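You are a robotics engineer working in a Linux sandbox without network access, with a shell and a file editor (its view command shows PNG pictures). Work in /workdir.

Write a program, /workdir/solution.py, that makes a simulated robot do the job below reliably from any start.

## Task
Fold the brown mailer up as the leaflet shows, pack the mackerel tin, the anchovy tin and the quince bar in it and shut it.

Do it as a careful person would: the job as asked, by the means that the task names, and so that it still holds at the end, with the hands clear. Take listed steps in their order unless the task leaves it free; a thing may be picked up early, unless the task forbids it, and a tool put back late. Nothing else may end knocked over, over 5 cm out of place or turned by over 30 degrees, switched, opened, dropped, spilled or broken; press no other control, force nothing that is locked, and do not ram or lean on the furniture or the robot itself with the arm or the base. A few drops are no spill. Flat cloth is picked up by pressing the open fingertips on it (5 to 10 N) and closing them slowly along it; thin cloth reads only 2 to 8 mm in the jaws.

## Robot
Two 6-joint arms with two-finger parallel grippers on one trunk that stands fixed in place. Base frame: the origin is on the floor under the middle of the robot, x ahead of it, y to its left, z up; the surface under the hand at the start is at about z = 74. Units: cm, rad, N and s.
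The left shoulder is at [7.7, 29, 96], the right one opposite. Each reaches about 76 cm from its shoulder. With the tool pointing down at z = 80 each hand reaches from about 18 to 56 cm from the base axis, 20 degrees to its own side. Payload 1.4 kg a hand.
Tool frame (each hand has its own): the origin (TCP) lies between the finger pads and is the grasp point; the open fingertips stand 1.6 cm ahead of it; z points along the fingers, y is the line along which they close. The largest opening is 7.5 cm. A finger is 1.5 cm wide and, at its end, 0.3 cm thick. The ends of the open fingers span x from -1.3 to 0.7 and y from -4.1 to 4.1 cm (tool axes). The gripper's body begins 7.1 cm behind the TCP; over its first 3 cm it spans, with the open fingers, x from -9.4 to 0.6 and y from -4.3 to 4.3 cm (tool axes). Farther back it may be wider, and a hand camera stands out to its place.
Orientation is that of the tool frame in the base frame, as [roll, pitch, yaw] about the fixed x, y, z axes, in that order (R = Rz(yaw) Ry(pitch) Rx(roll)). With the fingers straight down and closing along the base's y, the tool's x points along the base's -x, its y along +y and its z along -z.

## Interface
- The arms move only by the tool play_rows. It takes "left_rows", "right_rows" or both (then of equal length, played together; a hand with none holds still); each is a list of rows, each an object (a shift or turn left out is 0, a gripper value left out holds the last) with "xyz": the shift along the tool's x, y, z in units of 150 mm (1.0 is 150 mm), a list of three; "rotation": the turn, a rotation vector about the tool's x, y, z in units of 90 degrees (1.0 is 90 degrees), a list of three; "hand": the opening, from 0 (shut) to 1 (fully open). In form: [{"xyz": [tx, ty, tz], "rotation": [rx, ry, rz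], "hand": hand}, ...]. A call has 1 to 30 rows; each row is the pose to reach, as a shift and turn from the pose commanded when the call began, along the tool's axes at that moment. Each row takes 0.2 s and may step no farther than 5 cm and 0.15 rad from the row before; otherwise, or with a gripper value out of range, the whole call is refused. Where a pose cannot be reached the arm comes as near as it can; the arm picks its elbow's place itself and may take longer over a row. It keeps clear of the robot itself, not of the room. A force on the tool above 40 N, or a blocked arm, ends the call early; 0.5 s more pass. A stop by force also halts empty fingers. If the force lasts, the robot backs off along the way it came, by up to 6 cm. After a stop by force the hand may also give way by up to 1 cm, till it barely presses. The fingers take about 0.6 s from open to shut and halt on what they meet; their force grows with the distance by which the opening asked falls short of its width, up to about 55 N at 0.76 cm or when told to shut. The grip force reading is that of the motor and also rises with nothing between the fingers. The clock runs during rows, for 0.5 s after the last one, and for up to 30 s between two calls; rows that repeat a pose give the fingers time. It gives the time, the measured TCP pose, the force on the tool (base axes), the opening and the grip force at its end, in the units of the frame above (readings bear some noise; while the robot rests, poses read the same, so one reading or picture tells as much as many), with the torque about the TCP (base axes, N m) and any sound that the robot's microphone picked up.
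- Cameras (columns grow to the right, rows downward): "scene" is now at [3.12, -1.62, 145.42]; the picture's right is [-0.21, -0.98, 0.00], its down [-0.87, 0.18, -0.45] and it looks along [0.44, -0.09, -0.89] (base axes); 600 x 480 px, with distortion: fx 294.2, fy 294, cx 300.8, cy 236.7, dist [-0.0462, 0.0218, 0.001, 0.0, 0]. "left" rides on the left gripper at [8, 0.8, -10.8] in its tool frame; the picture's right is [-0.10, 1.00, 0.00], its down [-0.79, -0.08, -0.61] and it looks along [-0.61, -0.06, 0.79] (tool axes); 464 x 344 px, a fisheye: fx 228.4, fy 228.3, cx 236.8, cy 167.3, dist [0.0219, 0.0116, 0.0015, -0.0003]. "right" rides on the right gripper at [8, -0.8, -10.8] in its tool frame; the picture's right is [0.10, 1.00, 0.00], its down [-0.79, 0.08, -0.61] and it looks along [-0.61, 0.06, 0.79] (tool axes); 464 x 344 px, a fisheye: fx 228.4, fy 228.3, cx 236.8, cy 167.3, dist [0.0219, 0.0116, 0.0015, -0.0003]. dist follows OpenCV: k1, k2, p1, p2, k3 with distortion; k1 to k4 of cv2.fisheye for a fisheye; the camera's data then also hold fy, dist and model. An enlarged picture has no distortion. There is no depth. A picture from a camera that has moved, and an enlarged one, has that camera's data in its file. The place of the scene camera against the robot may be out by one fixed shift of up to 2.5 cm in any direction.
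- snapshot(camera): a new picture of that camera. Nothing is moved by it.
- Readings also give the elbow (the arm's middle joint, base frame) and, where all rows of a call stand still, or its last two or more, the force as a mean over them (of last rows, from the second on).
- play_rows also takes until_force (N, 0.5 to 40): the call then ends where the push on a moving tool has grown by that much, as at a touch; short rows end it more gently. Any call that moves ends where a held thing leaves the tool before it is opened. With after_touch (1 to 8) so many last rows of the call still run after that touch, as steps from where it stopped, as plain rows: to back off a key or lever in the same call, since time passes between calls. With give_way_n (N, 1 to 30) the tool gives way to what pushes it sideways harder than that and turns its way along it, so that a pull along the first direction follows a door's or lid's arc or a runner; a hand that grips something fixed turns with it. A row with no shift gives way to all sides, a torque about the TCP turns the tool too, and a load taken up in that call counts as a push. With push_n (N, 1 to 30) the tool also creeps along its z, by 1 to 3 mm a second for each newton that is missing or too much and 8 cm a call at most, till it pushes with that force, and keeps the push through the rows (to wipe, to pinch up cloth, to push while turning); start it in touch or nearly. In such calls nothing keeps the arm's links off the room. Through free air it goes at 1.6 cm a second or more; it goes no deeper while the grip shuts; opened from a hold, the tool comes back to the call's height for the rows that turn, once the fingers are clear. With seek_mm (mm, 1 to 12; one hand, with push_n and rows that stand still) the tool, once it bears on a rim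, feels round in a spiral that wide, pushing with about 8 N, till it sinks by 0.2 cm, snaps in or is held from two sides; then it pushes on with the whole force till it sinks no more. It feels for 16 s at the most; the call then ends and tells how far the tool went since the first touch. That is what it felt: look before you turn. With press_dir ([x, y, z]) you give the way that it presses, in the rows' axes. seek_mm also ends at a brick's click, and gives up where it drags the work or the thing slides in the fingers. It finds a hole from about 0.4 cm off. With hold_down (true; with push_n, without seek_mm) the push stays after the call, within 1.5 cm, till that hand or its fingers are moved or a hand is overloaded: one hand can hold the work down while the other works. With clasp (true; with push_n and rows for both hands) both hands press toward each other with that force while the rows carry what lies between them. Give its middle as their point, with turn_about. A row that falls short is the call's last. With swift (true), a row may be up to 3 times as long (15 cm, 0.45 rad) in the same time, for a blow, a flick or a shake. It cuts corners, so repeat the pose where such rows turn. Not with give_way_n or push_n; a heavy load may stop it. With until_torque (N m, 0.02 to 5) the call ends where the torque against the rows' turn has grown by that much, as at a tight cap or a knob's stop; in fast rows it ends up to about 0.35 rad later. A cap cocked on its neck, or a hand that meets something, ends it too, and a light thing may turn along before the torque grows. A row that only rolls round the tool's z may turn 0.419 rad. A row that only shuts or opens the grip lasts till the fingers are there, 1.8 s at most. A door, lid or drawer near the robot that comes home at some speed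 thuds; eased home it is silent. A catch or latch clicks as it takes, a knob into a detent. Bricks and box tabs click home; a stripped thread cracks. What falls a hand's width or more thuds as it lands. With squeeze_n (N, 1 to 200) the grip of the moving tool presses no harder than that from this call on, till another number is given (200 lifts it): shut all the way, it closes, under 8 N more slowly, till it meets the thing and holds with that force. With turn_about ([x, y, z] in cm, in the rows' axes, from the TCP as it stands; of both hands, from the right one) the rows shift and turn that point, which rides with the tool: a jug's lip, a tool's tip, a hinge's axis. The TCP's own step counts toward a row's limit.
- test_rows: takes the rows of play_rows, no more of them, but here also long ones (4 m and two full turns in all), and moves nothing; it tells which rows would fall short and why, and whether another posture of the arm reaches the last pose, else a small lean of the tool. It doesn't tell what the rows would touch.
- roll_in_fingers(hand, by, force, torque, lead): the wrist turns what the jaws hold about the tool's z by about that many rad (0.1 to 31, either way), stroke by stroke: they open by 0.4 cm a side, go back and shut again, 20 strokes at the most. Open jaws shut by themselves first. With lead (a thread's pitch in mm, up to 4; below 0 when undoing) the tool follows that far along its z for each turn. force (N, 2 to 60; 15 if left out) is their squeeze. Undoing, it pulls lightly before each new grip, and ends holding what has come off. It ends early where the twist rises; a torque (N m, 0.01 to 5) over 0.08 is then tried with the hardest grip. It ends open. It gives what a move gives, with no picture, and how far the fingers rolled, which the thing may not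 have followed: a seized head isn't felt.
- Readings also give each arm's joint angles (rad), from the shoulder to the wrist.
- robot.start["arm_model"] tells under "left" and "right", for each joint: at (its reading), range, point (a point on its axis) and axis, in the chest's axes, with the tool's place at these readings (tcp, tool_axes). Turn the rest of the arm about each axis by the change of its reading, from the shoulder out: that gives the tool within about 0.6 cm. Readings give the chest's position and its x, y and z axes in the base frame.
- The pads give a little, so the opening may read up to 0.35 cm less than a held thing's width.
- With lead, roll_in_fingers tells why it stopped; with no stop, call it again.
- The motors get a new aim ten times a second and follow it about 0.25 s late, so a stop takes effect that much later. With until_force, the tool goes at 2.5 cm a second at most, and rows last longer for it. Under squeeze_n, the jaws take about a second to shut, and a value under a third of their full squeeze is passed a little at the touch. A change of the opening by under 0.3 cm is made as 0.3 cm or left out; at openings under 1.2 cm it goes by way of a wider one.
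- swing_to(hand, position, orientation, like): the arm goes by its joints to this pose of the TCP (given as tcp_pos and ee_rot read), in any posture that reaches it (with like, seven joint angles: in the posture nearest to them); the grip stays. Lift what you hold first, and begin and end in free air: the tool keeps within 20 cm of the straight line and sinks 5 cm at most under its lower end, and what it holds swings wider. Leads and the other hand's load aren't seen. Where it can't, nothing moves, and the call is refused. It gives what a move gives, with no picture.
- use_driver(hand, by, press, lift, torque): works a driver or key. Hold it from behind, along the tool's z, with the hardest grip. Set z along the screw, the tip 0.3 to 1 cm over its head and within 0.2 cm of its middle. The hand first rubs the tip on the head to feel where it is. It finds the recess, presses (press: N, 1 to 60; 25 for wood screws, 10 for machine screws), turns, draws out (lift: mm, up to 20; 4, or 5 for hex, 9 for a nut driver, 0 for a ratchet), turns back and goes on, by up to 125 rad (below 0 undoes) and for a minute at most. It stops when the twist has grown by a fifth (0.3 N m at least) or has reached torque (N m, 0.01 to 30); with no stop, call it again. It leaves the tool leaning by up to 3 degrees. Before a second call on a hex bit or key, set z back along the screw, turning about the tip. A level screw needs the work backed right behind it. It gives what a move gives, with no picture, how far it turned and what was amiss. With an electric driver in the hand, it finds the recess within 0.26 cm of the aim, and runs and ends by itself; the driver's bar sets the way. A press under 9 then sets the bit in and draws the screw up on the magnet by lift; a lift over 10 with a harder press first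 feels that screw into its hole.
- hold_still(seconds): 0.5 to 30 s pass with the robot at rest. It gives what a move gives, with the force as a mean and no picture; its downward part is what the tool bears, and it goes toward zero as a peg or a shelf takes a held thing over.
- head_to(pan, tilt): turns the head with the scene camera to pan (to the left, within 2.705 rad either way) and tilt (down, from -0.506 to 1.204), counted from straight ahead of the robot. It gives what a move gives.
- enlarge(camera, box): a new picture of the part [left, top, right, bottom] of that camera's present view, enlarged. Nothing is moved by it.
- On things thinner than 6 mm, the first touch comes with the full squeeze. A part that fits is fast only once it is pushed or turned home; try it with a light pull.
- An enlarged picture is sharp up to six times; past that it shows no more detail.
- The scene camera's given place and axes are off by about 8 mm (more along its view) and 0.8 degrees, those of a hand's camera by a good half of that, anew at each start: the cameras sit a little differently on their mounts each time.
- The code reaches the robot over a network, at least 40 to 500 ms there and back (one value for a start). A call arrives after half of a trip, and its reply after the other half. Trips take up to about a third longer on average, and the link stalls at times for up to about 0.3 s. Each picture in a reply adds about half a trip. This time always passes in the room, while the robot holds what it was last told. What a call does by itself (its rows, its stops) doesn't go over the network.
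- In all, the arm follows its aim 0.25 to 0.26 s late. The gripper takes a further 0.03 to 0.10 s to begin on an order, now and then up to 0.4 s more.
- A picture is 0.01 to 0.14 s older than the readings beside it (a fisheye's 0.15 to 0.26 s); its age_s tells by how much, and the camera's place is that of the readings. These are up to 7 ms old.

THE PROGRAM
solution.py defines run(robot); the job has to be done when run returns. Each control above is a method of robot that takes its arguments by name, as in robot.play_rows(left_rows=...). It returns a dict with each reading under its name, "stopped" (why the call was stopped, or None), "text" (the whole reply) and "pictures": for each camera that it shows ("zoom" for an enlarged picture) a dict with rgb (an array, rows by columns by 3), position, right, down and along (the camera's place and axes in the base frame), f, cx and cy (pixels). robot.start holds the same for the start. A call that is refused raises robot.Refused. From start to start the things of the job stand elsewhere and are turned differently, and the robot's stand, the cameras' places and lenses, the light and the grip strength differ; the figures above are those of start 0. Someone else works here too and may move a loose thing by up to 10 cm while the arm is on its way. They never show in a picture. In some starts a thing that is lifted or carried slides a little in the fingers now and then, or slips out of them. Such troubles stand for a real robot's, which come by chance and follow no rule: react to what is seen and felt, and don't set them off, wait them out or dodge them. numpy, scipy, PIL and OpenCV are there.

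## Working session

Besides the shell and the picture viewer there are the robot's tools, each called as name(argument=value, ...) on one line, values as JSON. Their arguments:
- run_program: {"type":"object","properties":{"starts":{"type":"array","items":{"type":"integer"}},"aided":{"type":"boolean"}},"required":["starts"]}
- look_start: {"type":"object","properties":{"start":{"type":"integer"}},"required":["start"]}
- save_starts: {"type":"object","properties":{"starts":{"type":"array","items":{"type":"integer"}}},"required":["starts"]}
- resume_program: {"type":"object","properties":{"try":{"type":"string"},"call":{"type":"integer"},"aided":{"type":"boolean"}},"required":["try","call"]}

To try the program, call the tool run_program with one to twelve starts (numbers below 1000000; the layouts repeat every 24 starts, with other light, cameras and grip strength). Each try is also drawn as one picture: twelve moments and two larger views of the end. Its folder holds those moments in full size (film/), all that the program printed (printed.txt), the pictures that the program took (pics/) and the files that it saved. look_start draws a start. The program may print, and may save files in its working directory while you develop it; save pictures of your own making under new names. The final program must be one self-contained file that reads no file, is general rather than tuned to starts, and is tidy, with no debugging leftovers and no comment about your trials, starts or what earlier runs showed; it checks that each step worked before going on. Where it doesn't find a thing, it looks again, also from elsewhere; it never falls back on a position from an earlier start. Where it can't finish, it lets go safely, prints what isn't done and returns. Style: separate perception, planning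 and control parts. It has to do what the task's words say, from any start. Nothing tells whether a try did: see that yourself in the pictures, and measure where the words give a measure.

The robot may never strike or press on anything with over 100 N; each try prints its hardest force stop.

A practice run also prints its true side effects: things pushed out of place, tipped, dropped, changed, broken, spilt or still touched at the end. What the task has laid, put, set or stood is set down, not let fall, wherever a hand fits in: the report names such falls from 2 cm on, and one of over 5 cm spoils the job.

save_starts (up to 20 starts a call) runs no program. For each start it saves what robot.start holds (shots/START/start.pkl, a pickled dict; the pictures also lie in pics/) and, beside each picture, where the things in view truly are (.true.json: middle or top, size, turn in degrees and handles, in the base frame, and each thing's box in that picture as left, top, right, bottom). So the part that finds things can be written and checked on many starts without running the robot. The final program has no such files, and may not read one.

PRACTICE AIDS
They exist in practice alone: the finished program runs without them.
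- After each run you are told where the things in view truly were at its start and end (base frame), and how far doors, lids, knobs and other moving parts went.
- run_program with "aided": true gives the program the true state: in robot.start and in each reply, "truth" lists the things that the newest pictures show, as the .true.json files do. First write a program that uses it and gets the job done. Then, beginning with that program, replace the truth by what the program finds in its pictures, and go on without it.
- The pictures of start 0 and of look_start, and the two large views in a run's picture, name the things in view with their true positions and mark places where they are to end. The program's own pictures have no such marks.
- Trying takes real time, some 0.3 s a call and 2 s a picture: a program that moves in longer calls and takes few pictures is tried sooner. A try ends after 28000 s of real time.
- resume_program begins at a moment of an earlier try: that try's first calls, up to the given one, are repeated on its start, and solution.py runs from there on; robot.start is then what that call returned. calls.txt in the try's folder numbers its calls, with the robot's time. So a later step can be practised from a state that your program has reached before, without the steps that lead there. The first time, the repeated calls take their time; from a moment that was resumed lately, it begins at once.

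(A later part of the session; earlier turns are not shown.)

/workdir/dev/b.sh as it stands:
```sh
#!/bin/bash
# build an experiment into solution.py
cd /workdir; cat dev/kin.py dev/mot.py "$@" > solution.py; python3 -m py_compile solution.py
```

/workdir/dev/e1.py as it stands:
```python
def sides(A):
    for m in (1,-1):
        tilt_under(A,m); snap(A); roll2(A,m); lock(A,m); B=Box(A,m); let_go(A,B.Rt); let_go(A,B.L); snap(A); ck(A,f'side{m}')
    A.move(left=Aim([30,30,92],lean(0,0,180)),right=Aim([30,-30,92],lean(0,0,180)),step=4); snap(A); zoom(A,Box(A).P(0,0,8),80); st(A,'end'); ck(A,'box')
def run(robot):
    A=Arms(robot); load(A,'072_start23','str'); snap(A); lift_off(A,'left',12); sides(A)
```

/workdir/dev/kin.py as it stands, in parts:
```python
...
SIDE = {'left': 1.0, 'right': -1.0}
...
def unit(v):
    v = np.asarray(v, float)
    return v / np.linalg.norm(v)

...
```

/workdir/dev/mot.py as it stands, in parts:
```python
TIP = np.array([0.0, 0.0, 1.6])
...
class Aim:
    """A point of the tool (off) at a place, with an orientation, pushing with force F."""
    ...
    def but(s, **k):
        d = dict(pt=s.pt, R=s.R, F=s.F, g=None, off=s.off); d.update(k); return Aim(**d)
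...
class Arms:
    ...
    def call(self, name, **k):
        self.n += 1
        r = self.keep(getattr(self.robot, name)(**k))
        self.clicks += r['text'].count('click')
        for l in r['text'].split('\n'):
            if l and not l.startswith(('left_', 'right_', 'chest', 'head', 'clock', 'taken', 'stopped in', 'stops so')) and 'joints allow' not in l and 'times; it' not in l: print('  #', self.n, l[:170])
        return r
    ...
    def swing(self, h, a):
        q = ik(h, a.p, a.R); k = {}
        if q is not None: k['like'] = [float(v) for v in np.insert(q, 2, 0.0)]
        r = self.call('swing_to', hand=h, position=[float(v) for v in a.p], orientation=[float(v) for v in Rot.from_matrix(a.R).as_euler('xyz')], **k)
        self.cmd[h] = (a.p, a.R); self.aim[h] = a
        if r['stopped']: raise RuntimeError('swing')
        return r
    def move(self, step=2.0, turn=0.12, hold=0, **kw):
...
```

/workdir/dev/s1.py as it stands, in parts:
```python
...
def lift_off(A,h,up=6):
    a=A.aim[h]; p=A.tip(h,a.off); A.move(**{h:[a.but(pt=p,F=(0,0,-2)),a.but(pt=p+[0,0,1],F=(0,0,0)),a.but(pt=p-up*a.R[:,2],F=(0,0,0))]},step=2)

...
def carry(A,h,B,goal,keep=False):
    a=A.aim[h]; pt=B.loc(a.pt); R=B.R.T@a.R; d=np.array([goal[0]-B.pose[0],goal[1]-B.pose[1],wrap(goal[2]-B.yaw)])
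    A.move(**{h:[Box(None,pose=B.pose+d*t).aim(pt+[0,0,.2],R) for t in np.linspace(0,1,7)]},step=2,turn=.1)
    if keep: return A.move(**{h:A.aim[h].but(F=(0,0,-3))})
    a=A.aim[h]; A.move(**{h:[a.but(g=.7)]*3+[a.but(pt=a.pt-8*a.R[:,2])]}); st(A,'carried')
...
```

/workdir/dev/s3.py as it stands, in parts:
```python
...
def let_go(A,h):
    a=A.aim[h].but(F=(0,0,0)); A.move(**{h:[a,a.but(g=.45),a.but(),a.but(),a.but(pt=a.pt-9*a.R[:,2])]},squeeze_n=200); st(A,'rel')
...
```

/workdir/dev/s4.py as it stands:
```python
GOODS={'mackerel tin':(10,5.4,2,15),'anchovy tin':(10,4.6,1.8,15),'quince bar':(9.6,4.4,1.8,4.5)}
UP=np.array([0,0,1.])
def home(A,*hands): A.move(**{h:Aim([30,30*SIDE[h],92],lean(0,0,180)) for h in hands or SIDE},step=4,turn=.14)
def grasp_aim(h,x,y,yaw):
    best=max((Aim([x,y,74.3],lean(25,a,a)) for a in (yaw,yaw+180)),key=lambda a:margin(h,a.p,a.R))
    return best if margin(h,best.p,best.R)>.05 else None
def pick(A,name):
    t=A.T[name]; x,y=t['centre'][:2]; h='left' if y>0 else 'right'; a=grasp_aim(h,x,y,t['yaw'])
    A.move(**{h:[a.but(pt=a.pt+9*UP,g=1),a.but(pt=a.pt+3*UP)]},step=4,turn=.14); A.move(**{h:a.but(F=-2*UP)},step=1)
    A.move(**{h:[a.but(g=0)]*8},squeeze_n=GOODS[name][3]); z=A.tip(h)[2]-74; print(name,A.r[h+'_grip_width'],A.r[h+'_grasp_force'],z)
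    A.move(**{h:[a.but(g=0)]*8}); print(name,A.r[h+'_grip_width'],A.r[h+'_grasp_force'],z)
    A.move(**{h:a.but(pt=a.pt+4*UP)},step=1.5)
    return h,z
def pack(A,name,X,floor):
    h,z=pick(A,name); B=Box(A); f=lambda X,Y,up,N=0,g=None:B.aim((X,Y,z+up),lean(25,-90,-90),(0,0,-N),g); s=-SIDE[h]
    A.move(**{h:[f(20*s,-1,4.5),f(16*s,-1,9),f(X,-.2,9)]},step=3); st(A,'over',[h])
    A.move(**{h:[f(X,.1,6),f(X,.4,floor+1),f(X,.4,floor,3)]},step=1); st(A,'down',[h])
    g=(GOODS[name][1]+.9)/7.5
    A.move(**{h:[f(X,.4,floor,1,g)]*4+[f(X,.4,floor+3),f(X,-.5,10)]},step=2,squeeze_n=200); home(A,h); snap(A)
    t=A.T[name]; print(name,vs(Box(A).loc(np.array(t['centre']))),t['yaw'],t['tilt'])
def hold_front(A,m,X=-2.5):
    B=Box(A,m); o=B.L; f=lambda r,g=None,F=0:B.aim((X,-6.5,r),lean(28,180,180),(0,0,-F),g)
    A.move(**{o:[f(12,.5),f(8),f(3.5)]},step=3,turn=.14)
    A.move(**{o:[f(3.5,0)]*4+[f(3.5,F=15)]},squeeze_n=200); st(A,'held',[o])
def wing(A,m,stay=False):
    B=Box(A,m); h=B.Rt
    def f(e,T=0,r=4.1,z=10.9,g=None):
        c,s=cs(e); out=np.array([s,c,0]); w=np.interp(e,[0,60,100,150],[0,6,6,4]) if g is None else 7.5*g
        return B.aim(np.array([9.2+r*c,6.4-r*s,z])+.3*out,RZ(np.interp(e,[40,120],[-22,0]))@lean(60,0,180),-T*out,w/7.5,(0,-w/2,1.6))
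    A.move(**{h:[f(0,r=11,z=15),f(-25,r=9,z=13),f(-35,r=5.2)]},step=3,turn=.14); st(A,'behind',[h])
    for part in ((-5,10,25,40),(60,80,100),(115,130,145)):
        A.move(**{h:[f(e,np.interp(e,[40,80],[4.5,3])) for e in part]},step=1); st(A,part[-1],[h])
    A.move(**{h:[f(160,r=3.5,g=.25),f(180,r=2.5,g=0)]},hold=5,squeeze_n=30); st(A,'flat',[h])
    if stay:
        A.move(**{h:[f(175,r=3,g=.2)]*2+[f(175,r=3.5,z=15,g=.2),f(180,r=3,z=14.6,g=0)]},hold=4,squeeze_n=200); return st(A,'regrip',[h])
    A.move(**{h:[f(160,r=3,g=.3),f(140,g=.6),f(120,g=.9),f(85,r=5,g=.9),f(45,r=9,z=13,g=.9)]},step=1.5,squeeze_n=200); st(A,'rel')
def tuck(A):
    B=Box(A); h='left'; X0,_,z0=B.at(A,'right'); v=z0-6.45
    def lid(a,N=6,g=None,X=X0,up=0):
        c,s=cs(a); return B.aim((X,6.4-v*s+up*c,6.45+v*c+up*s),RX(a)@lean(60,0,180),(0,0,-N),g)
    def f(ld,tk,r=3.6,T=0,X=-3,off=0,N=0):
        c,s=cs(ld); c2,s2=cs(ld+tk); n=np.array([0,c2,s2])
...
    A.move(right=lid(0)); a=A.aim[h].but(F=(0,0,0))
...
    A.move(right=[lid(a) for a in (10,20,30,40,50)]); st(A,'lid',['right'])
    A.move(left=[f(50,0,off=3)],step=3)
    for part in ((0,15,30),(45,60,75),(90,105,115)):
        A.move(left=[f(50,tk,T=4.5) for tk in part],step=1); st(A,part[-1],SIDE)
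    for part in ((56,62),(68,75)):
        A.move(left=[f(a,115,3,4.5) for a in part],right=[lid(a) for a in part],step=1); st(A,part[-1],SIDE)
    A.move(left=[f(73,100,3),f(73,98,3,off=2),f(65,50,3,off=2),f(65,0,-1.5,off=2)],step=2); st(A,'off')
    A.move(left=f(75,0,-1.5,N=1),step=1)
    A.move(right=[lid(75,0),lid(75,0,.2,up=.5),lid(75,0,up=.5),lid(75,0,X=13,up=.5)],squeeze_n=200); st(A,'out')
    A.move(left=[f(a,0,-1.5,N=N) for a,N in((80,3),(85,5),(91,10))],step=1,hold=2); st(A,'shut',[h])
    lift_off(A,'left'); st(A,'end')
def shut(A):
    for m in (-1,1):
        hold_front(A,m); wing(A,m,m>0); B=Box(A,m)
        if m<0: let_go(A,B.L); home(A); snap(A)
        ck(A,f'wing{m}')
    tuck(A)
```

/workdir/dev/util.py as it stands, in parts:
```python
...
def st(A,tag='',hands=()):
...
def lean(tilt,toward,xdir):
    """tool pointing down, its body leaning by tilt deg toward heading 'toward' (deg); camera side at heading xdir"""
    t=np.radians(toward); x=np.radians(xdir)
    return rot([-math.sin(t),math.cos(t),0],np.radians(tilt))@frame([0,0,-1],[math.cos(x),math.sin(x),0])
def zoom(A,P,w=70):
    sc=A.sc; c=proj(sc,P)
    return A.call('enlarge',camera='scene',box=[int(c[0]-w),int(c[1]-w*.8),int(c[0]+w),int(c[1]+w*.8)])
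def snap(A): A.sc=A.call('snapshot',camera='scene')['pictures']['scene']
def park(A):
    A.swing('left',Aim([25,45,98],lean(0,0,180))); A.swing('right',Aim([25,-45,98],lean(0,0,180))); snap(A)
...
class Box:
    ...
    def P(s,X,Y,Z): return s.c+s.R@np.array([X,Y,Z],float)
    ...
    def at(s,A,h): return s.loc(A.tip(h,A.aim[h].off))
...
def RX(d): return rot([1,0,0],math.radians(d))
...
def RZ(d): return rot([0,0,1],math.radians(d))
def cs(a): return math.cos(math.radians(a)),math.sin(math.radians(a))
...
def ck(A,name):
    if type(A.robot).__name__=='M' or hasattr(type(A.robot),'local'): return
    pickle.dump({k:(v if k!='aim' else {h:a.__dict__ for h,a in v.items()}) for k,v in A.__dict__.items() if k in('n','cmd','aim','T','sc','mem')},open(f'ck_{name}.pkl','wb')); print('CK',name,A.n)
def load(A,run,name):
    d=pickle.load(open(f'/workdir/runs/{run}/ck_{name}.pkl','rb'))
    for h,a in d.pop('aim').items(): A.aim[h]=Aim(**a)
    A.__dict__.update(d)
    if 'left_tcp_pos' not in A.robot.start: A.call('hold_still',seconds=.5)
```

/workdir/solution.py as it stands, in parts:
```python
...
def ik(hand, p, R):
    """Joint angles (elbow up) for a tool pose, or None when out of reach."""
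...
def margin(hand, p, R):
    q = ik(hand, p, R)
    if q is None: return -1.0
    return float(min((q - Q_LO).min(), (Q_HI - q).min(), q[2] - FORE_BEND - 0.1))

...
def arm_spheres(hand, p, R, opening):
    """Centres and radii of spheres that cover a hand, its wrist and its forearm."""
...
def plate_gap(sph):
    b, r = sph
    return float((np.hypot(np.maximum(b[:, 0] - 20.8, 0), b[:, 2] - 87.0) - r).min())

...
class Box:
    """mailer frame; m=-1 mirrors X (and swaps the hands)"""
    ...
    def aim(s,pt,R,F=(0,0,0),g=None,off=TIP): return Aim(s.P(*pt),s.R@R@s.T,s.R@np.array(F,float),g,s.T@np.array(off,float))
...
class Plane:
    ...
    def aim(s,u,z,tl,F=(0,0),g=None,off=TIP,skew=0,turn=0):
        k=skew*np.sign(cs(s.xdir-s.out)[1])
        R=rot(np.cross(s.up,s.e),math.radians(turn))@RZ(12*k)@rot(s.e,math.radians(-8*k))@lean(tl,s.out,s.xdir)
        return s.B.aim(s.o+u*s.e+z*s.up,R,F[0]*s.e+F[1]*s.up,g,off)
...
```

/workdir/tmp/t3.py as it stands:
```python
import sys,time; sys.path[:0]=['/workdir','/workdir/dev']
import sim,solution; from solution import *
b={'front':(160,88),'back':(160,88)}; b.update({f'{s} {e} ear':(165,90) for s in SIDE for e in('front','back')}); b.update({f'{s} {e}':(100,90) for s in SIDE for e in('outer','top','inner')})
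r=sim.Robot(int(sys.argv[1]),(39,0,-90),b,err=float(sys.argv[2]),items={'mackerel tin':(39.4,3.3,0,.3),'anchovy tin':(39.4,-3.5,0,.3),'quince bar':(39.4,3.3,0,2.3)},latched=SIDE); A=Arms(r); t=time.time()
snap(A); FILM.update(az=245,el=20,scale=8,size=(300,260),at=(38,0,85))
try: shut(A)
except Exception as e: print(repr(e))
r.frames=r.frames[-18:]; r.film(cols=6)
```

```bash
cd /workdir; python3 - <<'E'
s=open('dev/s4.py').read()
s=s.replace("RZ(np.interp(e,[40,120],[-22,0]))@lean(60,0,180)","RZ(np.interp(e,[40,120],[-20,0]))@lean(60,0,np.interp(e,[60,140],[205,182]))")
s=s.replace("RX(a)@lean(60,0,180),(0,0,-N),g)","RX(min(a,55))@lean(60,0,182),(0,0,-N),np.interp(a,[50,60,75],[0,.17,.25]))").replace("def lid(a,N=6,g=None,","def lid(a,N=6,").replace("lid(75,0,.2,up=.5)","lid(75,0,up=.5)")
open('dev/s4.py','w').write(s)
E
dev/b.sh dev/util.py dev/s[1-4].py dev/e1.py; time python3 tmp/t3.py 0 0
```

```text
3 held box 39.1,0.0,74.2 -90 t0 F=90 B=88 lfe=90 lbe=90 rfe=90 rbe=90 lo=90 lt=81 li=99 ro=90 rt=81 ri=99  |r 2.5,-6.4,3.9 F -1.2,0.5,-17.8 w0.26  
4 behind  |l -13.2,9.7,11.5 F 0.6,1.0,-0.5  
5 40 B=91 Ld=5 lw=35  |l -12.7,4.0,10.2 F 4.0,-2.4,0.7 w3.95  
6 100 Ld=-1 lw=94  |l -9.3,2.8,10.3 F 4.6,-0.8,1.1 w5.97  
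7 145 B=85 lw=132  |l -7.0,4.6,10.7 F 5.6,1.2,0.2 w4.17  
8 flat B=91 lw=178  |l -6.9,6.1,11.1 F 0.3,-0.6,0.2 w0.33  
9 rel B=85 lw=97   
10 rel   
14 held  |l -2.3,-6.4,4.2 F 1.4,0.8,-19.0 w0.25  
15 behind  |r 13.2,9.8,11.6 F -0.6,1.1,-0.5  
16 40 B=91 Ld=5 rw=36  |r 12.7,3.9,10.3 F -4.4,-1.9,0.4 w3.95  
17 100 Ld=-1 rw=95  |r 9.3,2.8,10.5 F -4.4,-1.0,0.9 w5.97  
18 145 B=85 rw=132  |r 6.9,4.5,10.8 F -5.7,1.4,-0.0 w4.17  
19 flat B=91 Ld=1 rw=178  |r 6.7,6.2,11.1 F 0.7,-1.0,0.4 w0.34  
20 regrip Ld=-1  |r 6.7,6.2,12.2 F 0.3,-0.7,4.0 w0.33  
22 free Ld=1  |l -15.0,-3.9,19.3 F -0.4,0.1,1.4  
23 lid Ld=49  |r 6.7,2.2,9.9 F -0.3,0.6,-4.0 w0.33  
25 30 Ld=53 Tk=13 lw=95  |l -3.5,-7.1,15.7 F 2.9,0.4,-8.0 |r 6.7,1.9,9.6 F 0.4,-0.7,-4.3 w0.34  
26 75 box 39.5,-0.2,74.2 -89 t0 Tk=66  |l -3.5,-7.1,12.4 F 2.2,4.7,-6.3 |r 6.7,1.9,9.5 F 0.4,-1.0,-4.2 w0.34  
27 115 box 40.0,-0.3,74.2 -91 t0 Tk=100  |l -3.4,-5.4,11.2 F 5.7,9.1,-6.7 |r 6.7,2.2,9.6 F 1.3,-2.6,-4.3 w0.33  
28 62 box 41.3,-0.4,74.2 -97 t0 Ld=60 Tk=90 rw=158  |l -3.1,-6.5,10.1 F 4.3,7.7,-4.4 |r 6.7,1.3,8.6 F -0.2,-1.9,-2.9 w1.4  
29 75 box 41.6,-0.5,74.2 -98 t0 Ld=64 Tk=102 rw=150  |l -2.9,-6.0,9.2 F 3.1,5.0,-2.9 |r 6.7,1.0,8.4 F -0.8,-2.2,-4.8 w1.82  
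30 off Ld=61 Tk=58   
32 out box 41.8,-1.1,74.2 -100 t0 Ld=63 Tk=68 rw=97   
33 shut Ld=58 Tk=66  |l -5.0,-10.9,3.6 F 1.8,1.1,-4.3  
34 end Ld=41 Tk=58   l.root1>flap:1 l.body>flap:0
real	0m19.597s
user	0m18.771s
sys	0m0.059s
```

```bash
cd /workdir; cat > tmp/t.py <<'E'
import sys; sys.path[:0]=['/workdir']
from solution import *
for pose in((39,0,-90),(44,0,-90),(44,5,-90),(42,5,-105),(42,0,-75)):
  B=Box(None,pose=pose)
  for tl,xd in((60,182),(75,182),(90,182),(100,182)):
    o=[]
    for p,Q in(((6,6.4,14.5),RZ(0)),((6,3,13.5),RX(25)),((6,0,11.5),RX(50)),((6,-1.3,8.5),RX(72))):
        a=B.aim(p,Q@lean(tl,0,xd)); q=ik('right',a.p,a.R); o.append(f"{margin('right',a.p,a.R):.2f}({q[3]:.1f},{q[4]:.1f},{q[5]:.1f})")
    print(pose,tl,xd,*o,round(plate_gap(arm_spheres('right',a.p,a.R,0)),1))
E
python3 tmp/t.py
```

```text
(39, 0, -90) 60 182 0.23(0.4,0.5,1.8) 0.25(-0.3,0.6,1.8) 0.32(-1.1,0.7,1.7) -0.19(-1.7,0.7,1.6) 0.1
(39, 0, -90) 75 182 0.05(0.0,0.3,2.0) 0.13(-0.6,0.3,1.9) 0.26(-1.2,0.4,1.8) -0.09(-1.6,0.4,1.7) 4.9
(39, 0, -90) 90 182 -1.05(-1.5,0.1,3.1) -0.61(-1.6,0.2,2.7) -0.18(-1.7,0.2,2.2) -0.17(-1.7,0.2,1.9) 8.3
(39, 0, -90) 100 182 -0.80(-2.3,0.2,-2.4) -0.99(-2.5,0.2,-2.6) -1.16(-2.7,0.1,-2.8) -1.30(-2.8,0.1,-3.0) 10.6
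(44, 0, -90) 60 182 0.26(0.6,0.5,1.8) 0.28(-0.2,0.6,1.8) 0.34(-0.9,0.7,1.7) 0.03(-1.5,0.7,1.6) 5.0
(44, 0, -90) 75 182 0.10(0.2,0.3,2.0) 0.17(-0.4,0.3,1.9) 0.28(-1.0,0.4,1.8) 0.11(-1.4,0.4,1.6) 9.7
(44, 0, -90) 90 182 -1.05(-1.3,0.1,3.1) -0.61(-1.4,0.1,2.7) -0.18(-1.5,0.1,2.2) 0.02(-1.5,0.1,1.9) 13.2
(44, 0, -90) 100 182 -0.65(-2.2,0.2,-2.3) -0.84(-2.4,0.2,-2.5) -1.05(-2.6,0.1,-2.7) -1.95(3.5,0.1,-2.6) 15.4
(44, 5, -90) 60 182 0.06(0.4,0.6,2.0) 0.12(-0.3,0.7,1.9) 0.24(-0.9,0.8,1.8) 0.03(-1.5,0.8,1.7) 5.2
(44, 5, -90) 75 182 -0.20(-0.1,0.3,2.3) -0.04(-0.6,0.4,2.1) 0.16(-1.1,0.5,1.9) 0.09(-1.4,0.5,1.7) 9.9
(44, 5, -90) 90 182 -1.05(-1.3,0.2,3.1) -0.61(-1.4,0.2,2.7) -0.18(-1.4,0.3,2.2) 0.05(-1.5,0.3,1.9) 13.2
(44, 5, -90) 100 182 -0.54(-1.9,0.3,-2.6) -0.86(-2.0,0.2,-2.9) -0.88(-2.1,0.2,2.9) -0.34(-1.9,0.1,2.4) 15.4
(42, 5, -105) 60 182 -0.35(-0.2,0.7,2.4) -0.18(-0.7,1.0,2.2) 0.04(-1.3,1.2,2.0) -0.28(-1.8,1.3,1.8) -1.9
(42, 5, -105) 75 182 -0.62(-0.9,0.6,2.7) -0.32(-1.2,0.7,2.4) -0.01(-1.5,0.8,2.1) -0.26(-1.8,0.9,1.8) 2.3
(42, 5, -105) 90 182 -1.05(-1.6,0.5,3.1) -0.61(-1.7,0.6,2.7) -0.20(-1.7,0.6,2.2) -0.25(-1.8,0.6,1.9) 6.9
(42, 5, -105) 100 182 -0.84(-2.0,0.6,-2.9) -0.90(-2.0,0.5,3.0) -0.42(-2.0,0.4,2.5) -0.29(-1.8,0.4,2.0) 8.8
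(42, 0, -75) 60 182 0.30(1.2,0.5,1.4) 0.45(0.4,0.5,1.3) 0.41(-0.4,0.4,1.4) 0.38(-1.2,0.4,1.4) 9.7
(42, 0, -75) 75 182 0.10(1.4,0.3,1.2) 0.20(0.7,0.2,1.1) 0.15(0.0,0.2,1.1) 0.11(-0.8,0.1,1.3) 12.8Traceback (most recent call last):
  File "/workdir/tmp/t.py", line 8, in <module>
    a=B.aim(p,Q@lean(tl,0,xd)); q=ik('right',a.p,a.R); o.append(f"{margin('right',a.p,a.R):.2f}({q[3]:.1f},{q[4]:.1f},{q[5]:.1f})")
                                                                                                 ~^^^
TypeError: 'NoneType' object is not subscriptable
```

```bash
cd /workdir; python3 - <<'E'
s=open('dev/s4.py').read()
s=s.replace("[f(175,r=3,g=.2)]*2+[f(175,r=3.5,z=15,g=.2),f(180,r=3,z=14.6,g=0)]","[f(160,r=3,g=.3),f(135,g=.6),f(135,z=15.3,g=.6),f(160,r=3.5,z=14.8,g=.25),f(180,r=3,z=14.6,g=0)],step=1")
a=s.index('def tuck')
s=s[:a]+'''def tuck(A):
    B=Box(A); h='left'; X0,_,z0=B.at(A,'right'); R0=lean(60,0,182); hinge=TIP-R0.T@UP*(z0-6.45)
    def lid(a,N=14,brace=0,g=None,X=X0):
        return B.aim((X,6.4,6.45),RX(a)@R0,(0,-brace,-N),g,hinge)
    def f(ld,tk,r=3.6,T=0,X=-1.5,off=0,N=0):
        c,s=cs(ld); c2,s2=cs(ld+tk); n=np.array([0,c2,s2])
        return B.aim(np.array([X,6.4-12.44*s-r*s2,6.45+12.44*c+r*c2])+(.45+off)*n,RX((ld+tk-90)*.4)@lean(50,180,180),-T*n-N*UP,0)
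    A.move(right=lid(0)); a=A.aim[h].but(F=(0,0,0))
    A.move(left=[a,a.but(g=.4),a.but(),a.but(pt=a.pt-5*a.R[:,2]),a.but(pt=B.P(-17,-8,14)),f(50,0,off=3,X=-15)],step=3,turn=.14); st(A,'free',[h])
    A.move(right=[lid(a) for a in (10,20,30,40,50)]); st(A,'lid',['right'])
    A.move(left=[f(50,0,off=3)],step=3)
    for part in ((0,15,30),(45,60,75),(90,105,115)):
        A.move(left=[f(50,tk,T=4.5) for tk in part],right=[lid(50,brace=-5*cs(50+tk)[0]) for tk in part],step=1); st(A,part[-1],SIDE)
    for part in ((56,62),(68,75)):
        A.move(left=[f(a,115,3.3,4) for a in part],right=[lid(a,brace=5) for a in part],step=1); st(A,part[-1],SIDE)
    A.move(left=[f(73,100,3),f(73,98,3,off=2),f(65,50,3,off=2),f(65,0,-1.5,off=2)],right=lid(75,5),step=2); st(A,'off')
    A.move(left=f(75,0,-1.5,N=1),step=1)
    A.move(right=[lid(75,0),lid(75,0,g=.2),lid(75,0),lid(75,0,X=14)],squeeze_n=200); st(A,'out')
    A.move(left=[f(a,0,-1.5,N=N) for a,N in((80,3),(85,5),(91,10))],step=1,hold=2); st(A,'shut',[h])
    lift_off(A,'left'); st(A,'end')
def shut(A):
    for m in (-1,1):
        hold_front(A,m); wing(A,m,m>0); B=Box(A,m)
        if m<0: carry(A,B.L,Box(A),(43,0,-80),True); let_go(A,B.L); home(A); snap(A)
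        ck(A,f'wing{m}')
    tuck(A)
'''
open('dev/s4.py','w').write(s)
E
dev/b.sh dev/util.py dev/s[1-4].py dev/e1.py; time python3 tmp/t3.py 0 0 | tail -n +8
```

```text
  File "solution.py", line 485
    A.move(**{h:[f(160,r=3,g=.3),f(135,g=.6),f(135,z=15.3,g=.6),f(160,r=3.5,z=14.8,g=.25),f(180,r=3,z=14.6,g=0)],step=1},hold=4,squeeze_n=200); return st(A,'regrip',[h])
                                                                                                                    ^
SyntaxError: ':' expected after dictionary key
Traceback (most recent call last):
  File "/workdir/tmp/t3.py", line 2, in <module>
    import sim,solution; from solution import *
    ^^^^^^^^^^^^^^^^^^^
  File "/workdir/solution.py", line 485
    A.move(**{h:[f(160,r=3,g=.3),f(135,g=.6),f(135,z=15.3,g=.6),f(160,r=3.5,z=14.8,g=.25),f(180,r=3,z=14.6,g=0)],step=1},hold=4,squeeze_n=200); return st(A,'regrip',[h])
                                                                                                                    ^
SyntaxError: ':' expected after dictionary key

real	0m0.652s
user	0m0.537s
sys	0m0.058s
```

```bash
cd /workdir; sed -i 's/g=0)\],step=1},hold=4/g=0)]},step=1,hold=4/' dev/s4.py
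dev/b.sh dev/util.py dev/s[1-4].py dev/e1.py; time python3 tmp/t3.py 0 0 | tail -n +8
```

```text
12 rel box 41.9,-0.1,74.2 -79 t0   
16 held  |l -2.3,-6.4,4.1 F 1.3,0.6,-18.3 w0.25  
17 behind  |r 13.2,9.5,10.6 F 0.1,1.0,-0.2  
18 40 B=91 Ld=7 rw=32  |r 12.6,4.2,10.4 F -3.3,-2.7,0.3 w3.95  
19 100 Ld=0 rw=95  |r 9.3,2.9,10.5 F -4.4,-1.2,0.9 w5.97  
20 145 B=85 rw=130  |r 7.1,4.5,10.9 F -5.4,1.3,0.1 w4.17  
21 flat B=90 rw=178  |r 6.9,6.3,11.3 F -0.8,-0.5,-0.0 w0.33  
22 regrip  |r 6.9,6.1,13.9 F -1.9,-0.5,1.1 w0.32  
24 free Ld=2 lw=95  |l -15.1,-3.8,19.3 F -0.5,-0.1,1.2  
25 lid Ld=50  |r 7.0,6.2,6.1 F -0.3,1.1,-12.4 w0.32  
27 30 Ld=52 Tk=25  |l -2.1,-7.2,15.3 F 3.3,0.5,-7.5 |r 7.1,6.2,6.0 F 0.0,0.7,-13.3 w0.33  
28 75 Tk=76  |l -2.1,-6.7,12.2 F 2.5,4.1,-5.6 |r 7.1,6.2,5.9 F -0.1,-3.0,-13.1 w0.35  
29 115 Tk=113  |l -2.1,-5.0,10.9 F 6.4,9.2,-6.6 |r 7.1,6.1,5.9 F -0.1,-4.9,-13.0 w0.35  
30 62 Ld=62  |l -2.0,-5.6,8.7 F 3.9,7.3,-2.8 |r 7.1,6.3,5.9 F -0.2,-4.7,-11.6 w0.35  
31 75 Ld=74  |l -2.0,-5.7,6.3 F 3.3,6.8,-1.3 |r 7.1,6.4,6.0 F 0.1,-5.2,-11.1 w0.34  
32 off F=85 Tk=98   
34 out box 42.6,-4.9,74.2 -80 t0 Ld=72 rw=125   
35 shut Ld=82 Tk=94 rw=157  |l -6.2,-3.8,8.4 F 8.9,2.4,-20.2  
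36 end Ld=80 rw=102   
real	0m22.447s
user	0m21.444s
sys	0m0.093s
```

```bash
cd /workdir; python3 - <<'E'
s=open('dev/s4.py').read()
a=s.index('    A.move(left=[f(73,100,3)'); b=s.index('def shut')
s=s[:a]+'''    def top(X,v,a,up=0,N=0):
        c,s=cs(a); side=90-90*np.sign(X); return B.aim((X,6.4-v*s,6.7+v*c+up),lean(35,side,side-70*np.sign(X)),(0,0,-N),0)
    A.move(left=[f(73,100,3),f(73,98,3,off=2),f(65,50,3,off=2),top(-3,10,75,3),top(-3,1.8,75,2)],right=lid(75,5),step=2); st(A,'off')
    A.move(left=top(-3,1.8,75,0,10),step=1); st(A,'held',[h])
    A.move(right=[lid(72,0),lid(72,0,g=.2),lid(72,0),lid(72,0,X=15)],left=A.aim[h].but(F=B.R@(-3,0,-10)),squeeze_n=200); st(A,'out')
    A.move(right=[top(15,10,75,4),top(5,10,75,3)],step=3)
    A.move(right=[top(5,10,a,0,N) for a,N in((75,2),(83,5),(91,10))],left=top(-3,1.8,90,0,4),step=1,hold=2); st(A,'shut',['right'])
    lift_off(A,'left'); lift_off(A,'right'); st(A,'end')
'''+s[b:]
open('dev/s4.py','w').write(s)
E
dev/b.sh dev/util.py dev/s[1-4].py dev/e1.py; (python3 tmp/t3.py 0 0 | tail -n 6 > tmp/o0) & python3 tmp/t3.py 1 1 | cut -c1-110| tail -n +2; wait; cat tmp/o0
```

```text
4 behind  |l -13.3,9.9,11.5 F 0.8,1.0,-0.4  
5 40 box 39.1,0.1,74.5 -89 t3 F=91 B=91 Ld=5 lw=28  |l -12.8,4.0,10.5 F 5.4,-1.7,-0.1 w3.95  
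6 100 box 39.1,0.1,74.2 -89 t0 F=88 Ld=-0 lw=95  |l -9.5,2.8,10.1 F 4.8,-1.3,1.3 w5.97  
7 145 B=85 lw=134  |l -7.0,4.5,10.6 F 5.6,1.1,0.3 w4.17  
8 flat B=91 lw=178  |l -6.8,6.0,10.9 F -0.5,-0.7,0.6 w0.35  
9 rel B=85 lw=95   
12 rel box 41.7,0.0,74.2 -79 t0 F=90   
16 held box 41.8,0.2,74.2 -77 t0  |l -2.1,-6.2,4.2 F 1.2,0.6,-18.2 w0.26  
17 behind  |r 13.1,9.5,10.6 F 0.2,1.0,-0.2  
18 40 B=91 Ld=6 rw=38  |r 12.4,4.1,10.2 F -2.8,-2.8,0.7 w3.95  
19 100 Ld=-0 rw=98  |r 9.2,2.9,10.6 F -4.0,-1.1,0.9 w5.97  
20 145 B=85 rw=134  |r 6.9,4.5,11.0 F -4.8,1.3,0.1 w4.17  
21 flat B=90 Ld=2 rw=178  |r 6.6,6.3,11.4 F 0.2,-0.8,-0.1 w0.37  
22 regrip lw=93  |r 6.6,6.2,14.0 F -0.6,-1.2,1.3 w0.34  
24 free  |l -15.2,-3.7,19.2 F -1.0,0.0,1.7  
25 lid Ld=49  |r 6.7,6.1,6.1 F -0.9,1.6,-13.2 w0.35  
27 30 box 41.8,-0.0,74.2 -75 t0 Ld=52 Tk=25  |l -2.3,-7.1,15.3 F 3.4,0.5,-7.5 |r 6.9,6.1,6.0 F -0.7,1.3,-13.8 
28 75 Tk=76  |l -2.3,-6.6,12.4 F 3.0,4.2,-5.9 |r 6.9,6.1,6.0 F -0.9,-2.5,-13.7 w0.35  
29 115 Tk=119  |l -2.2,-4.5,10.9 F 4.3,7.0,-3.9 |r 6.9,6.1,6.0 F -0.9,-4.5,-13.7 w0.34  
30 62 Ld=62  |l -2.2,-5.0,8.9 F 1.5,4.7,-0.0 |r 7.0,6.2,6.0 F -1.2,-3.9,-12.0 w0.34  
31 75 Ld=73  |l -2.0,-5.2,6.4 F -0.3,3.2,2.3 |r 7.0,6.3,6.0 F -1.1,-4.2,-11.2 w0.34  
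32 off F=85 Tk=98   
33 held  |l -3.6,4.4,7.4 F 2.1,0.7,-10.4  
34 out rw=95   
36 shut Ld=90 Tk=89  |r 5.1,-3.7,6.8 F -1.6,0.7,-10.7  
38 end   
31 75 Ld=74  |l -2.0,-5.7,6.3 F 3.3,6.8,-1.3 |r 7.1,6.4,6.0 F 0.1,-5.2,-11.1 w0.34  
32 off F=85 Tk=98   
33 held  |l -3.6,4.3,7.4 F 2.1,0.8,-10.6  
34 out rw=97   
36 shut Ld=90 Tk=89  |r 5.5,-3.5,6.6 F -1.5,0.5,-9.9  
38 end   
```

```bash
cd /workdir
python3 - <<'E'
s=open('dev/s4.py').read()
s=s.replace('''def pick(A,name):
    t=A.T[name]; x,y=t['centre'][:2]; h='left' if y>0 else 'right'; a=grasp_aim(h,x,y,t['yaw'])
''','''def fetch(A,h,name):
    p=np.array([*A.T[name]['centre'][:2],74+GOODS[name][2]]); d=np.array([6,30*SIDE[h],p[2]])-p; far=np.linalg.norm(d); d/=far
    hd=math.degrees(math.atan2(d[1],d[0])); R=lean(np.interp(far,[52,58,66,72],[20,30,48,62]),hd,hd)
    A.move(**{h:[Aim(p+8*UP,R,g=0),Aim(p+1.5*UP,R)]},step=4,turn=.14); A.move(**{h:Aim(p,R,-5*UP)},step=1)
    A.move(**{h:Aim(p+d*(far-45),R,3*d-5*UP)},step=1.5); lift_off(A,h); home(A,h); snap(A); print('fetched',A.T[name]['centre'],A.T[name]['yaw'])
def pick(A,name):
    for k in range(3):
        t=A.T[name]; x,y=t['centre'][:2]; h='left' if y>0 else 'right'; a=grasp_aim(h,x,y,t['yaw'])
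        if a: break
        fetch(A,h,name)
''')
open('dev/s4.py','w').write(s)
E
cat > dev/e2.py <<'E'
def run(robot):
    A=Arms(robot); load(A,'080_start23','box'); park(A)
    pack(A,'anchovy tin',3.7,.3); pack(A,'mackerel tin',-3.3,.3); pack(A,'quince bar',-3.3,2.3); zoom(A,Box(A).P(0,0,5),70); ck(A,'packed')
    shut(A); home(A); snap(A); zoom(A,Box(A).P(0,0,5),70); st(A,'end')
E
dev/b.sh dev/util.py dev/s[1-4].py dev/e2.py
```

```text
(no output)
```

resume_program(try="080_start23", call=156, aided=true)

```text
start 23: the program ran to its end; ended at 560 s after 80 calls; force stops 0; side effects: none; picture: runs/081_start23/film.png
truly, at the start (base frame, cm): brown mailer middle [43.9, 2.1, 74.1], turned 170.0 degrees; mackerel tin middle [63.2, 33.2, 75.0], turned 96.0 degrees; brown mailer inside top [43.8, 1.7, 74.3], turned 170.0 degrees; anchovy tin middle [47.4, 36.6, 74.9], turned -20.0 degrees; quince bar middle [51.7, -30.6, 74.9], turned 93.0 degrees; brown mailer right back ear middle [29.5, -4.8, 74.1], turned to 0.0 degrees (shut 90.0, open 0.0); brown mailer right lid wing middle [29.1, -14.6, 74.1], turned to 0.0 degrees (shut 90.0, open 0.0); brown mailer right front ear middle [32.9, 13.7, 74.1], turned to -0.0 degrees (shut 90.0, open 0.0); brown mailer back wall middle [42.2, -7.3, 74.1], turned to -0.0 degrees (shut 90.0, open 0.0); brown mailer lid middle [40.5, -16.5, 74.1], turned to 0.0 degrees (shut 90.0, open 0.0); brown mailer right outer wall middle [30.6, 4.5, 74.1], turned to -0.0 degrees (shut 90.0, open 0.0); brown mailer right wall top middle [27.2, 5.2, 74.1], turned to 0.0 degrees (shut 90.0, open 0.0); brown mailer right inner wall middle [23.8, 5.8, 74.1], turned to 0.0 degrees (shut 90.0, open 0.0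); brown mailer front wall middle [45.6, 11.5, 74.1], turned to 0.0 degrees (shut 90.0, open 0.0); brown mailer tuck flap middle [38.8, -25.4, 74.1], turned to -0.0 degrees (shut 90.0, open 0.0); brown mailer left lid wing middle [51.8, -18.7, 74.1], turned to 0.0 degrees (shut 90.0, open 0.0)
truly, at the end (base frame, cm): brown mailer middle [41.9, 0.3, 74.2], turned -82.0 degrees; mackerel tin middle [40.5, 3.0, 75.3], turned -173.0 degrees; brown mailer inside top [42.3, 0.3, 74.3], turned -82.0 degrees; anchovy tin middle [42.6, -4.2, 75.2], turned 6.0 degrees; quince bar middle [41.3, 2.5, 77.2], turned -171.0 degrees; brown mailer left lid wing middle [41.2, 11.8, 84.1], turned to -3.6 degrees (shut 90.0, open 0.0); brown mailer left wall top middle [40.4, 10.2, 80.4], turned to 94.9 degrees (shut 90.0, open 0.0); brown mailer left front ear middle [36.9, 9.6, 77.2], turned to 89.6 degrees (shut 90.0, open 0.0); brown mailer left outer wall middle [40.4, 10.5, 77.3], turned to 89.6 degrees (shut 90.0, open 0.0); brown mailer right front ear middle [39.8, -10.2, 77.2], turned to 89.6 degrees (shut 90.0, open 0.0); brown mailer right wall top middle [43.4, -9.6, 80.5], turned to 80.4 degrees (shut 90.0, open 0.0); brown mailer right lid wing middle [42.9, -8.3, 82.1], turned to 103.2 degrees (shut 90.0, open 0.0); brown mailer left inner wall middle [40.5, 9.8, 77.3], turned to 84.4 degrees (shut 90.0, open 0.0); brown mailer left back ear middle [43.8, 10.7, 77.1], turned to 89.6 degrees (shut 90.0, open 0.0); brown mailer right outer wall middle [43.4, -10.0, 77.3], turned to 89.6 degrees (shut 90.0, open 0.0); brown mailer right inner wall middle [43.3, -9.3, 77.5], turned to 98.8 degrees (shut 90.0, open 0.0)
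truly, parts that move: brown mailer right back ear turns from 90 (shut) to 0 (open) degrees: 0 at the start, 0 to 90.2 on the way, 89.6 at the end; brown mailer right lid wing turns from 90 (shut) to 0 (open) degrees: 0 at the start, 0 to 172 on the way, 103.2 at the end; brown mailer right front ear turns from 90 (shut) to 0 (open) degrees: -0 at the start, -0 to 90.1 on the way, 89.6 at the end; brown mailer back wall turns from 90 (shut) to 0 (open) degrees: -0 at the start, -0 to 91.2 on the way, 91.2 at the end; brown mailer lid turns from 90 (shut) to 0 (open) degrees: 0 at the start, -4.8 to 88.2 on the way, 65.5 at the end; brown mailer right outer wall turns from 90 (shut) to 0 (open) degrees: -0 at the start, -0 to 90.4 on the way, 89.6 at the end; brown mailer right wall top turns from 90 (shut) to 0 (open) degrees: 0 at the start, 0 to 98.5 on the way, 80.4 at the end; brown mailer right inner wall turns from 90 (shut) to 0 (open) degrees: 0 at the start, 0 to 110.3 on the way, 98.8 at the end
anchovy tin 4.78 0.0 0.24366221525393428
anchovy tin 4.58 14.6 0.24366221525393428
165 over box 39.0,0.1,74.1 -94 t0 F=91 B=89 lfe=90 lbe=90 rfe=90 rbe=90 lo=90 lt=80 li=99 ro=90 rt=80 ri=99  |l 3.5,-0.5,9.2 F -0.2,0.4,0.1 w4.55
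166 down  |l 3.8,-0.0,1.2 F 0.5,1.8,-6.5 w4.55
anchovy tin 4.3,0.0,1.2 -6.0 0
fetched [52.0, 32.6, 75.0] 96.0
mackerel tin 5.43 13.0 0.30835710366244484
mackerel tin 5.43 12.8 0.30835710366244484
181 over  |l -3.6,-0.6,9.2 F -0.2,0.2,0.2 w5.41
182 down  |l -3.6,-0.4,0.5 F 0.4,1.6,-4.7 w5.41
mackerel tin -3.0,-0.9,1.3 174.0 0
quince bar 4.39 1.2 0.38766257697714934
quince bar 4.39 5.3 0.38766257697714934
191 over box 38.4,0.6,74.1 -96 t0  |r -2.6,0.0,9.3 F 0.3,0.3,0.4 w4.39
192 down  |r -2.5,0.3,2.7 F -0.6,1.2,-4.2 w4.39
quince bar -2.4,-0.1,3.2 175.0 0
CK packed 196
198 held  |r 2.7,-6.4,3.7 F -1.1,0.1,-16.7 w0.26
199 behind  |l -13.3,9.8,11.4 F 0.7,1.1,-0.5
200 40 lw=52  |l -12.1,3.3,10.4 F 1.8,-2.8,0.3 w4.0
201 100 lw=27  |l -8.3,2.4,11.3 F 1.2,0.2,0.0 w6.01
202 145 Ld=-5 lw=34  |l -6.9,4.5,12.0 F 5.4,1.5,-1.9 w4.21
203 flat box 38.6,0.3,74.1 -98 t0 Ld=6 lw=2  |l -7.7,6.3,12.1 F 2.6,-0.1,-1.9 w0.23
204 rel lw=23 
207 rel box 41.7,0.3,74.1 -79 t0 
CK wing-1 209
211 held F=88 Ld=1  |l -2.7,-6.4,3.8 F 1.4,0.1,-17.5 w0.26
212 behind  |r 13.4,9.4,10.3 F -0.5,0.9,-0.4
213 40 box 41.8,0.2,74.6 -80 t4 F=91 rw=36  |r 12.3,3.4,10.2 F -3.0,-1.1,0.1 w3.95
214 100 box 41.8,0.2,74.2 -80 t0 F=87 rw=93  |r 9.0,2.6,11.2 F -3.2,-0.5,0.2 w6.06
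215 145 Ld=-3 rw=140  |r 6.4,4.5,11.3 F -2.2,0.3,0.1 w4.16
216 flat Ld=2 rw=172  |r 6.6,6.2,11.4 F -0.0,0.3,-0.3 w0.52
217 regrip Ld=-0  |r 6.4,5.9,14.5 F -0.7,0.3,-0.1 w0.55
CK wing1 217
219 free  |l -15.1,-3.9,19.3 F -0.7,-0.3,1.3
220 lid F=89 B=91 Ld=49 lw=6  |r 6.7,6.0,5.4 F -0.5,0.6,-11.5 w0.55
222 30 Ld=55 Tk=7 lw=1  |l -1.7,-6.6,14.9 F 0.9,-0.9,-3.8 |r 6.8,5.7,4.8 F 0.3,0.1,-11.6 w0.6
223 75 Ld=57 Tk=2 lt=95  |l -1.6,-4.7,13.2 F 1.0,0.7,-4.2 |r 6.6,5.3,4.5 F 0.9,-3.7,-10.8 w0.65
224 115 Tk=5  |l -1.9,-2.9,12.4 F 5.1,5.4,-5.2 |r 6.5,5.0,4.3 F 0.9,-5.4,-10.2 w0.68
225 62 Ld=68 Tk=0 lw=-10  |l -1.9,-4.0,10.1 F 5.0,5.4,-4.3 |r 6.4,5.2,4.2 F 1.3,-6.2,-9.9 w0.68
226 75 box 42.1,0.3,74.2 -82 t0 Ld=78  |l -1.6,-4.3,8.1 F 5.5,6.3,-3.8 |r 6.3,5.7,4.5 F 1.4,-6.5,-8.8 w0.62
227 off Ld=75 lw=-17 
228 held  |l -3.7,3.8,7.2 F 1.7,0.8,-9.6
229 out Ld=85 li=84 lw=-24 
231 shut Ld=88 lw=-26 rw=103  |r 6.2,-3.7,6.5 F -2.8,0.7,-11.0
233 end Ld=66 lw=-10 
236 end lw=-4
```

View /workdir/runs/081_start23/film.png

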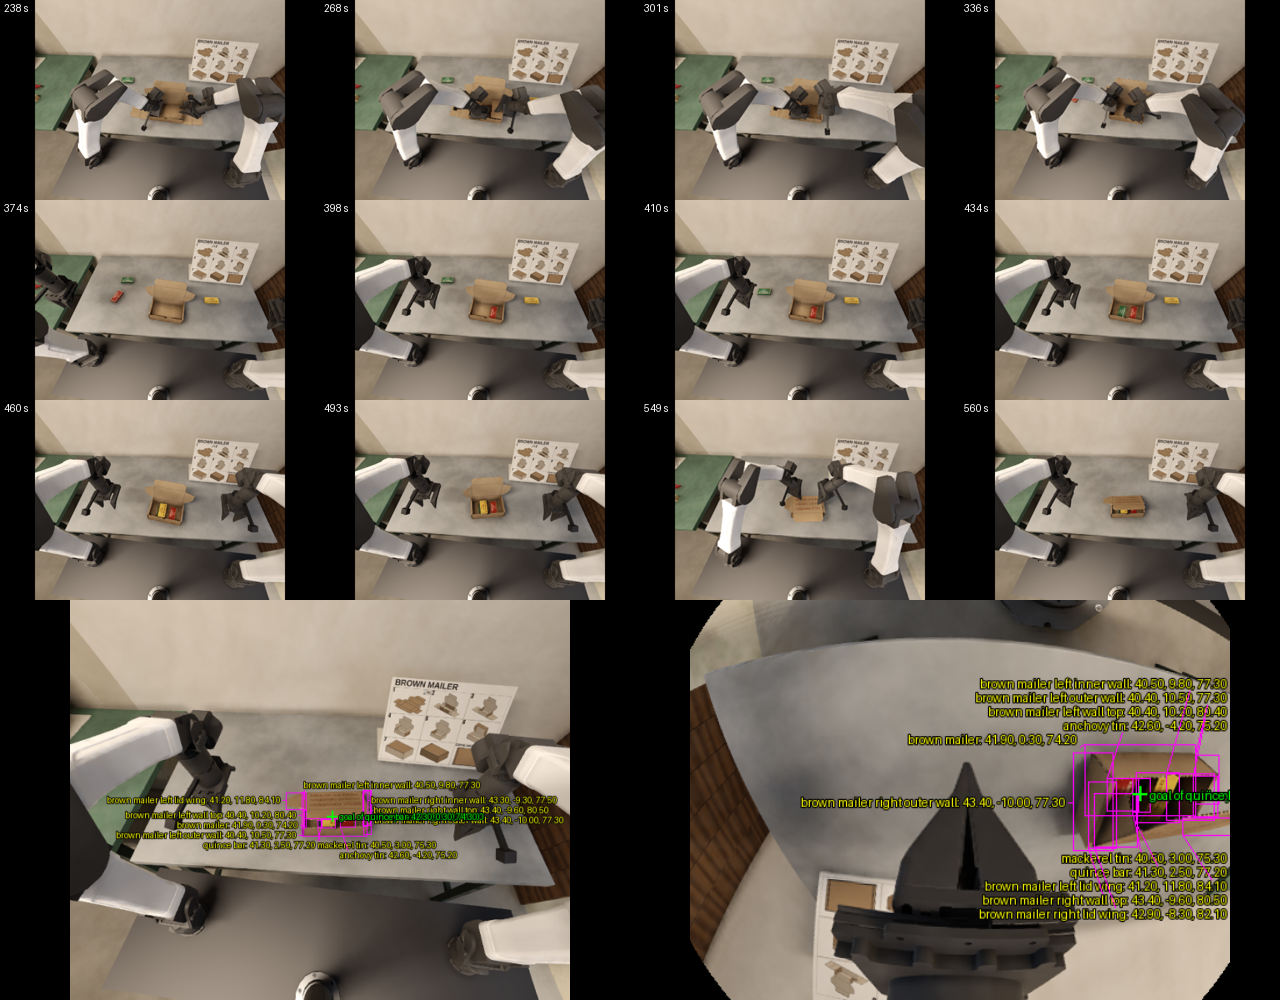

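```bash
cd /workdir
cat > dev/e3.py <<'E'
def run(robot):
    A=Arms(robot); park(A); B=Box(A); D={'scene':A.sc,'truth':dict(A.T),'model':robot.start['arm_model'],'shots':[]}
    D['zoom']=zoom(A,B.P(0,9,0),125)['pictures']['zoom']; rng=np.random.default_rng(1); c=B.P(0,7,0)
    for h in SIDE:
        L=[]
        while len(L)<26:
            R=lean(rng.uniform(0,62),SIDE[h]*rng.uniform(60,200),rng.uniform(0,360)); p=np.array([rng.uniform(33,48),SIDE[h]*rng.uniform(-3,20),rng.uniform(79,90)])
            a=Aim(p,R); cam=a.p+R@[8,0,-10.8]
            if margin(h,a.p,R)<.15 or plate_gap(arm_spheres(h,a.p,R,1))<2 or unit(c-cam)@(R@[-.61,0,.79])<.8: continue
            L.append(a)
        L.sort(key=lambda a:ik(h,a.p,a.R)[5])
        for i,a in enumerate(L):
            try: A.swing(h,a)
            except robot.Refused: continue
            if i==24: A.move(**{h:a.but(g=0)},hold=4)
            r=A.call('snapshot',camera=h); D['shots'].append((h,r['pictures'][h],{k:v for k,v in A.r.items() if k.startswith((h,'chest'))},A.T['brown mailer']))
        A.swing(h,Aim([25,45*SIDE[h],98],lean(0,0,180)))
    pickle.dump(D,open('cal.pkl','wb'))
E
dev/b.sh dev/util.py dev/s[1-4].py dev/e3.py
```

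```text
(no output)
```

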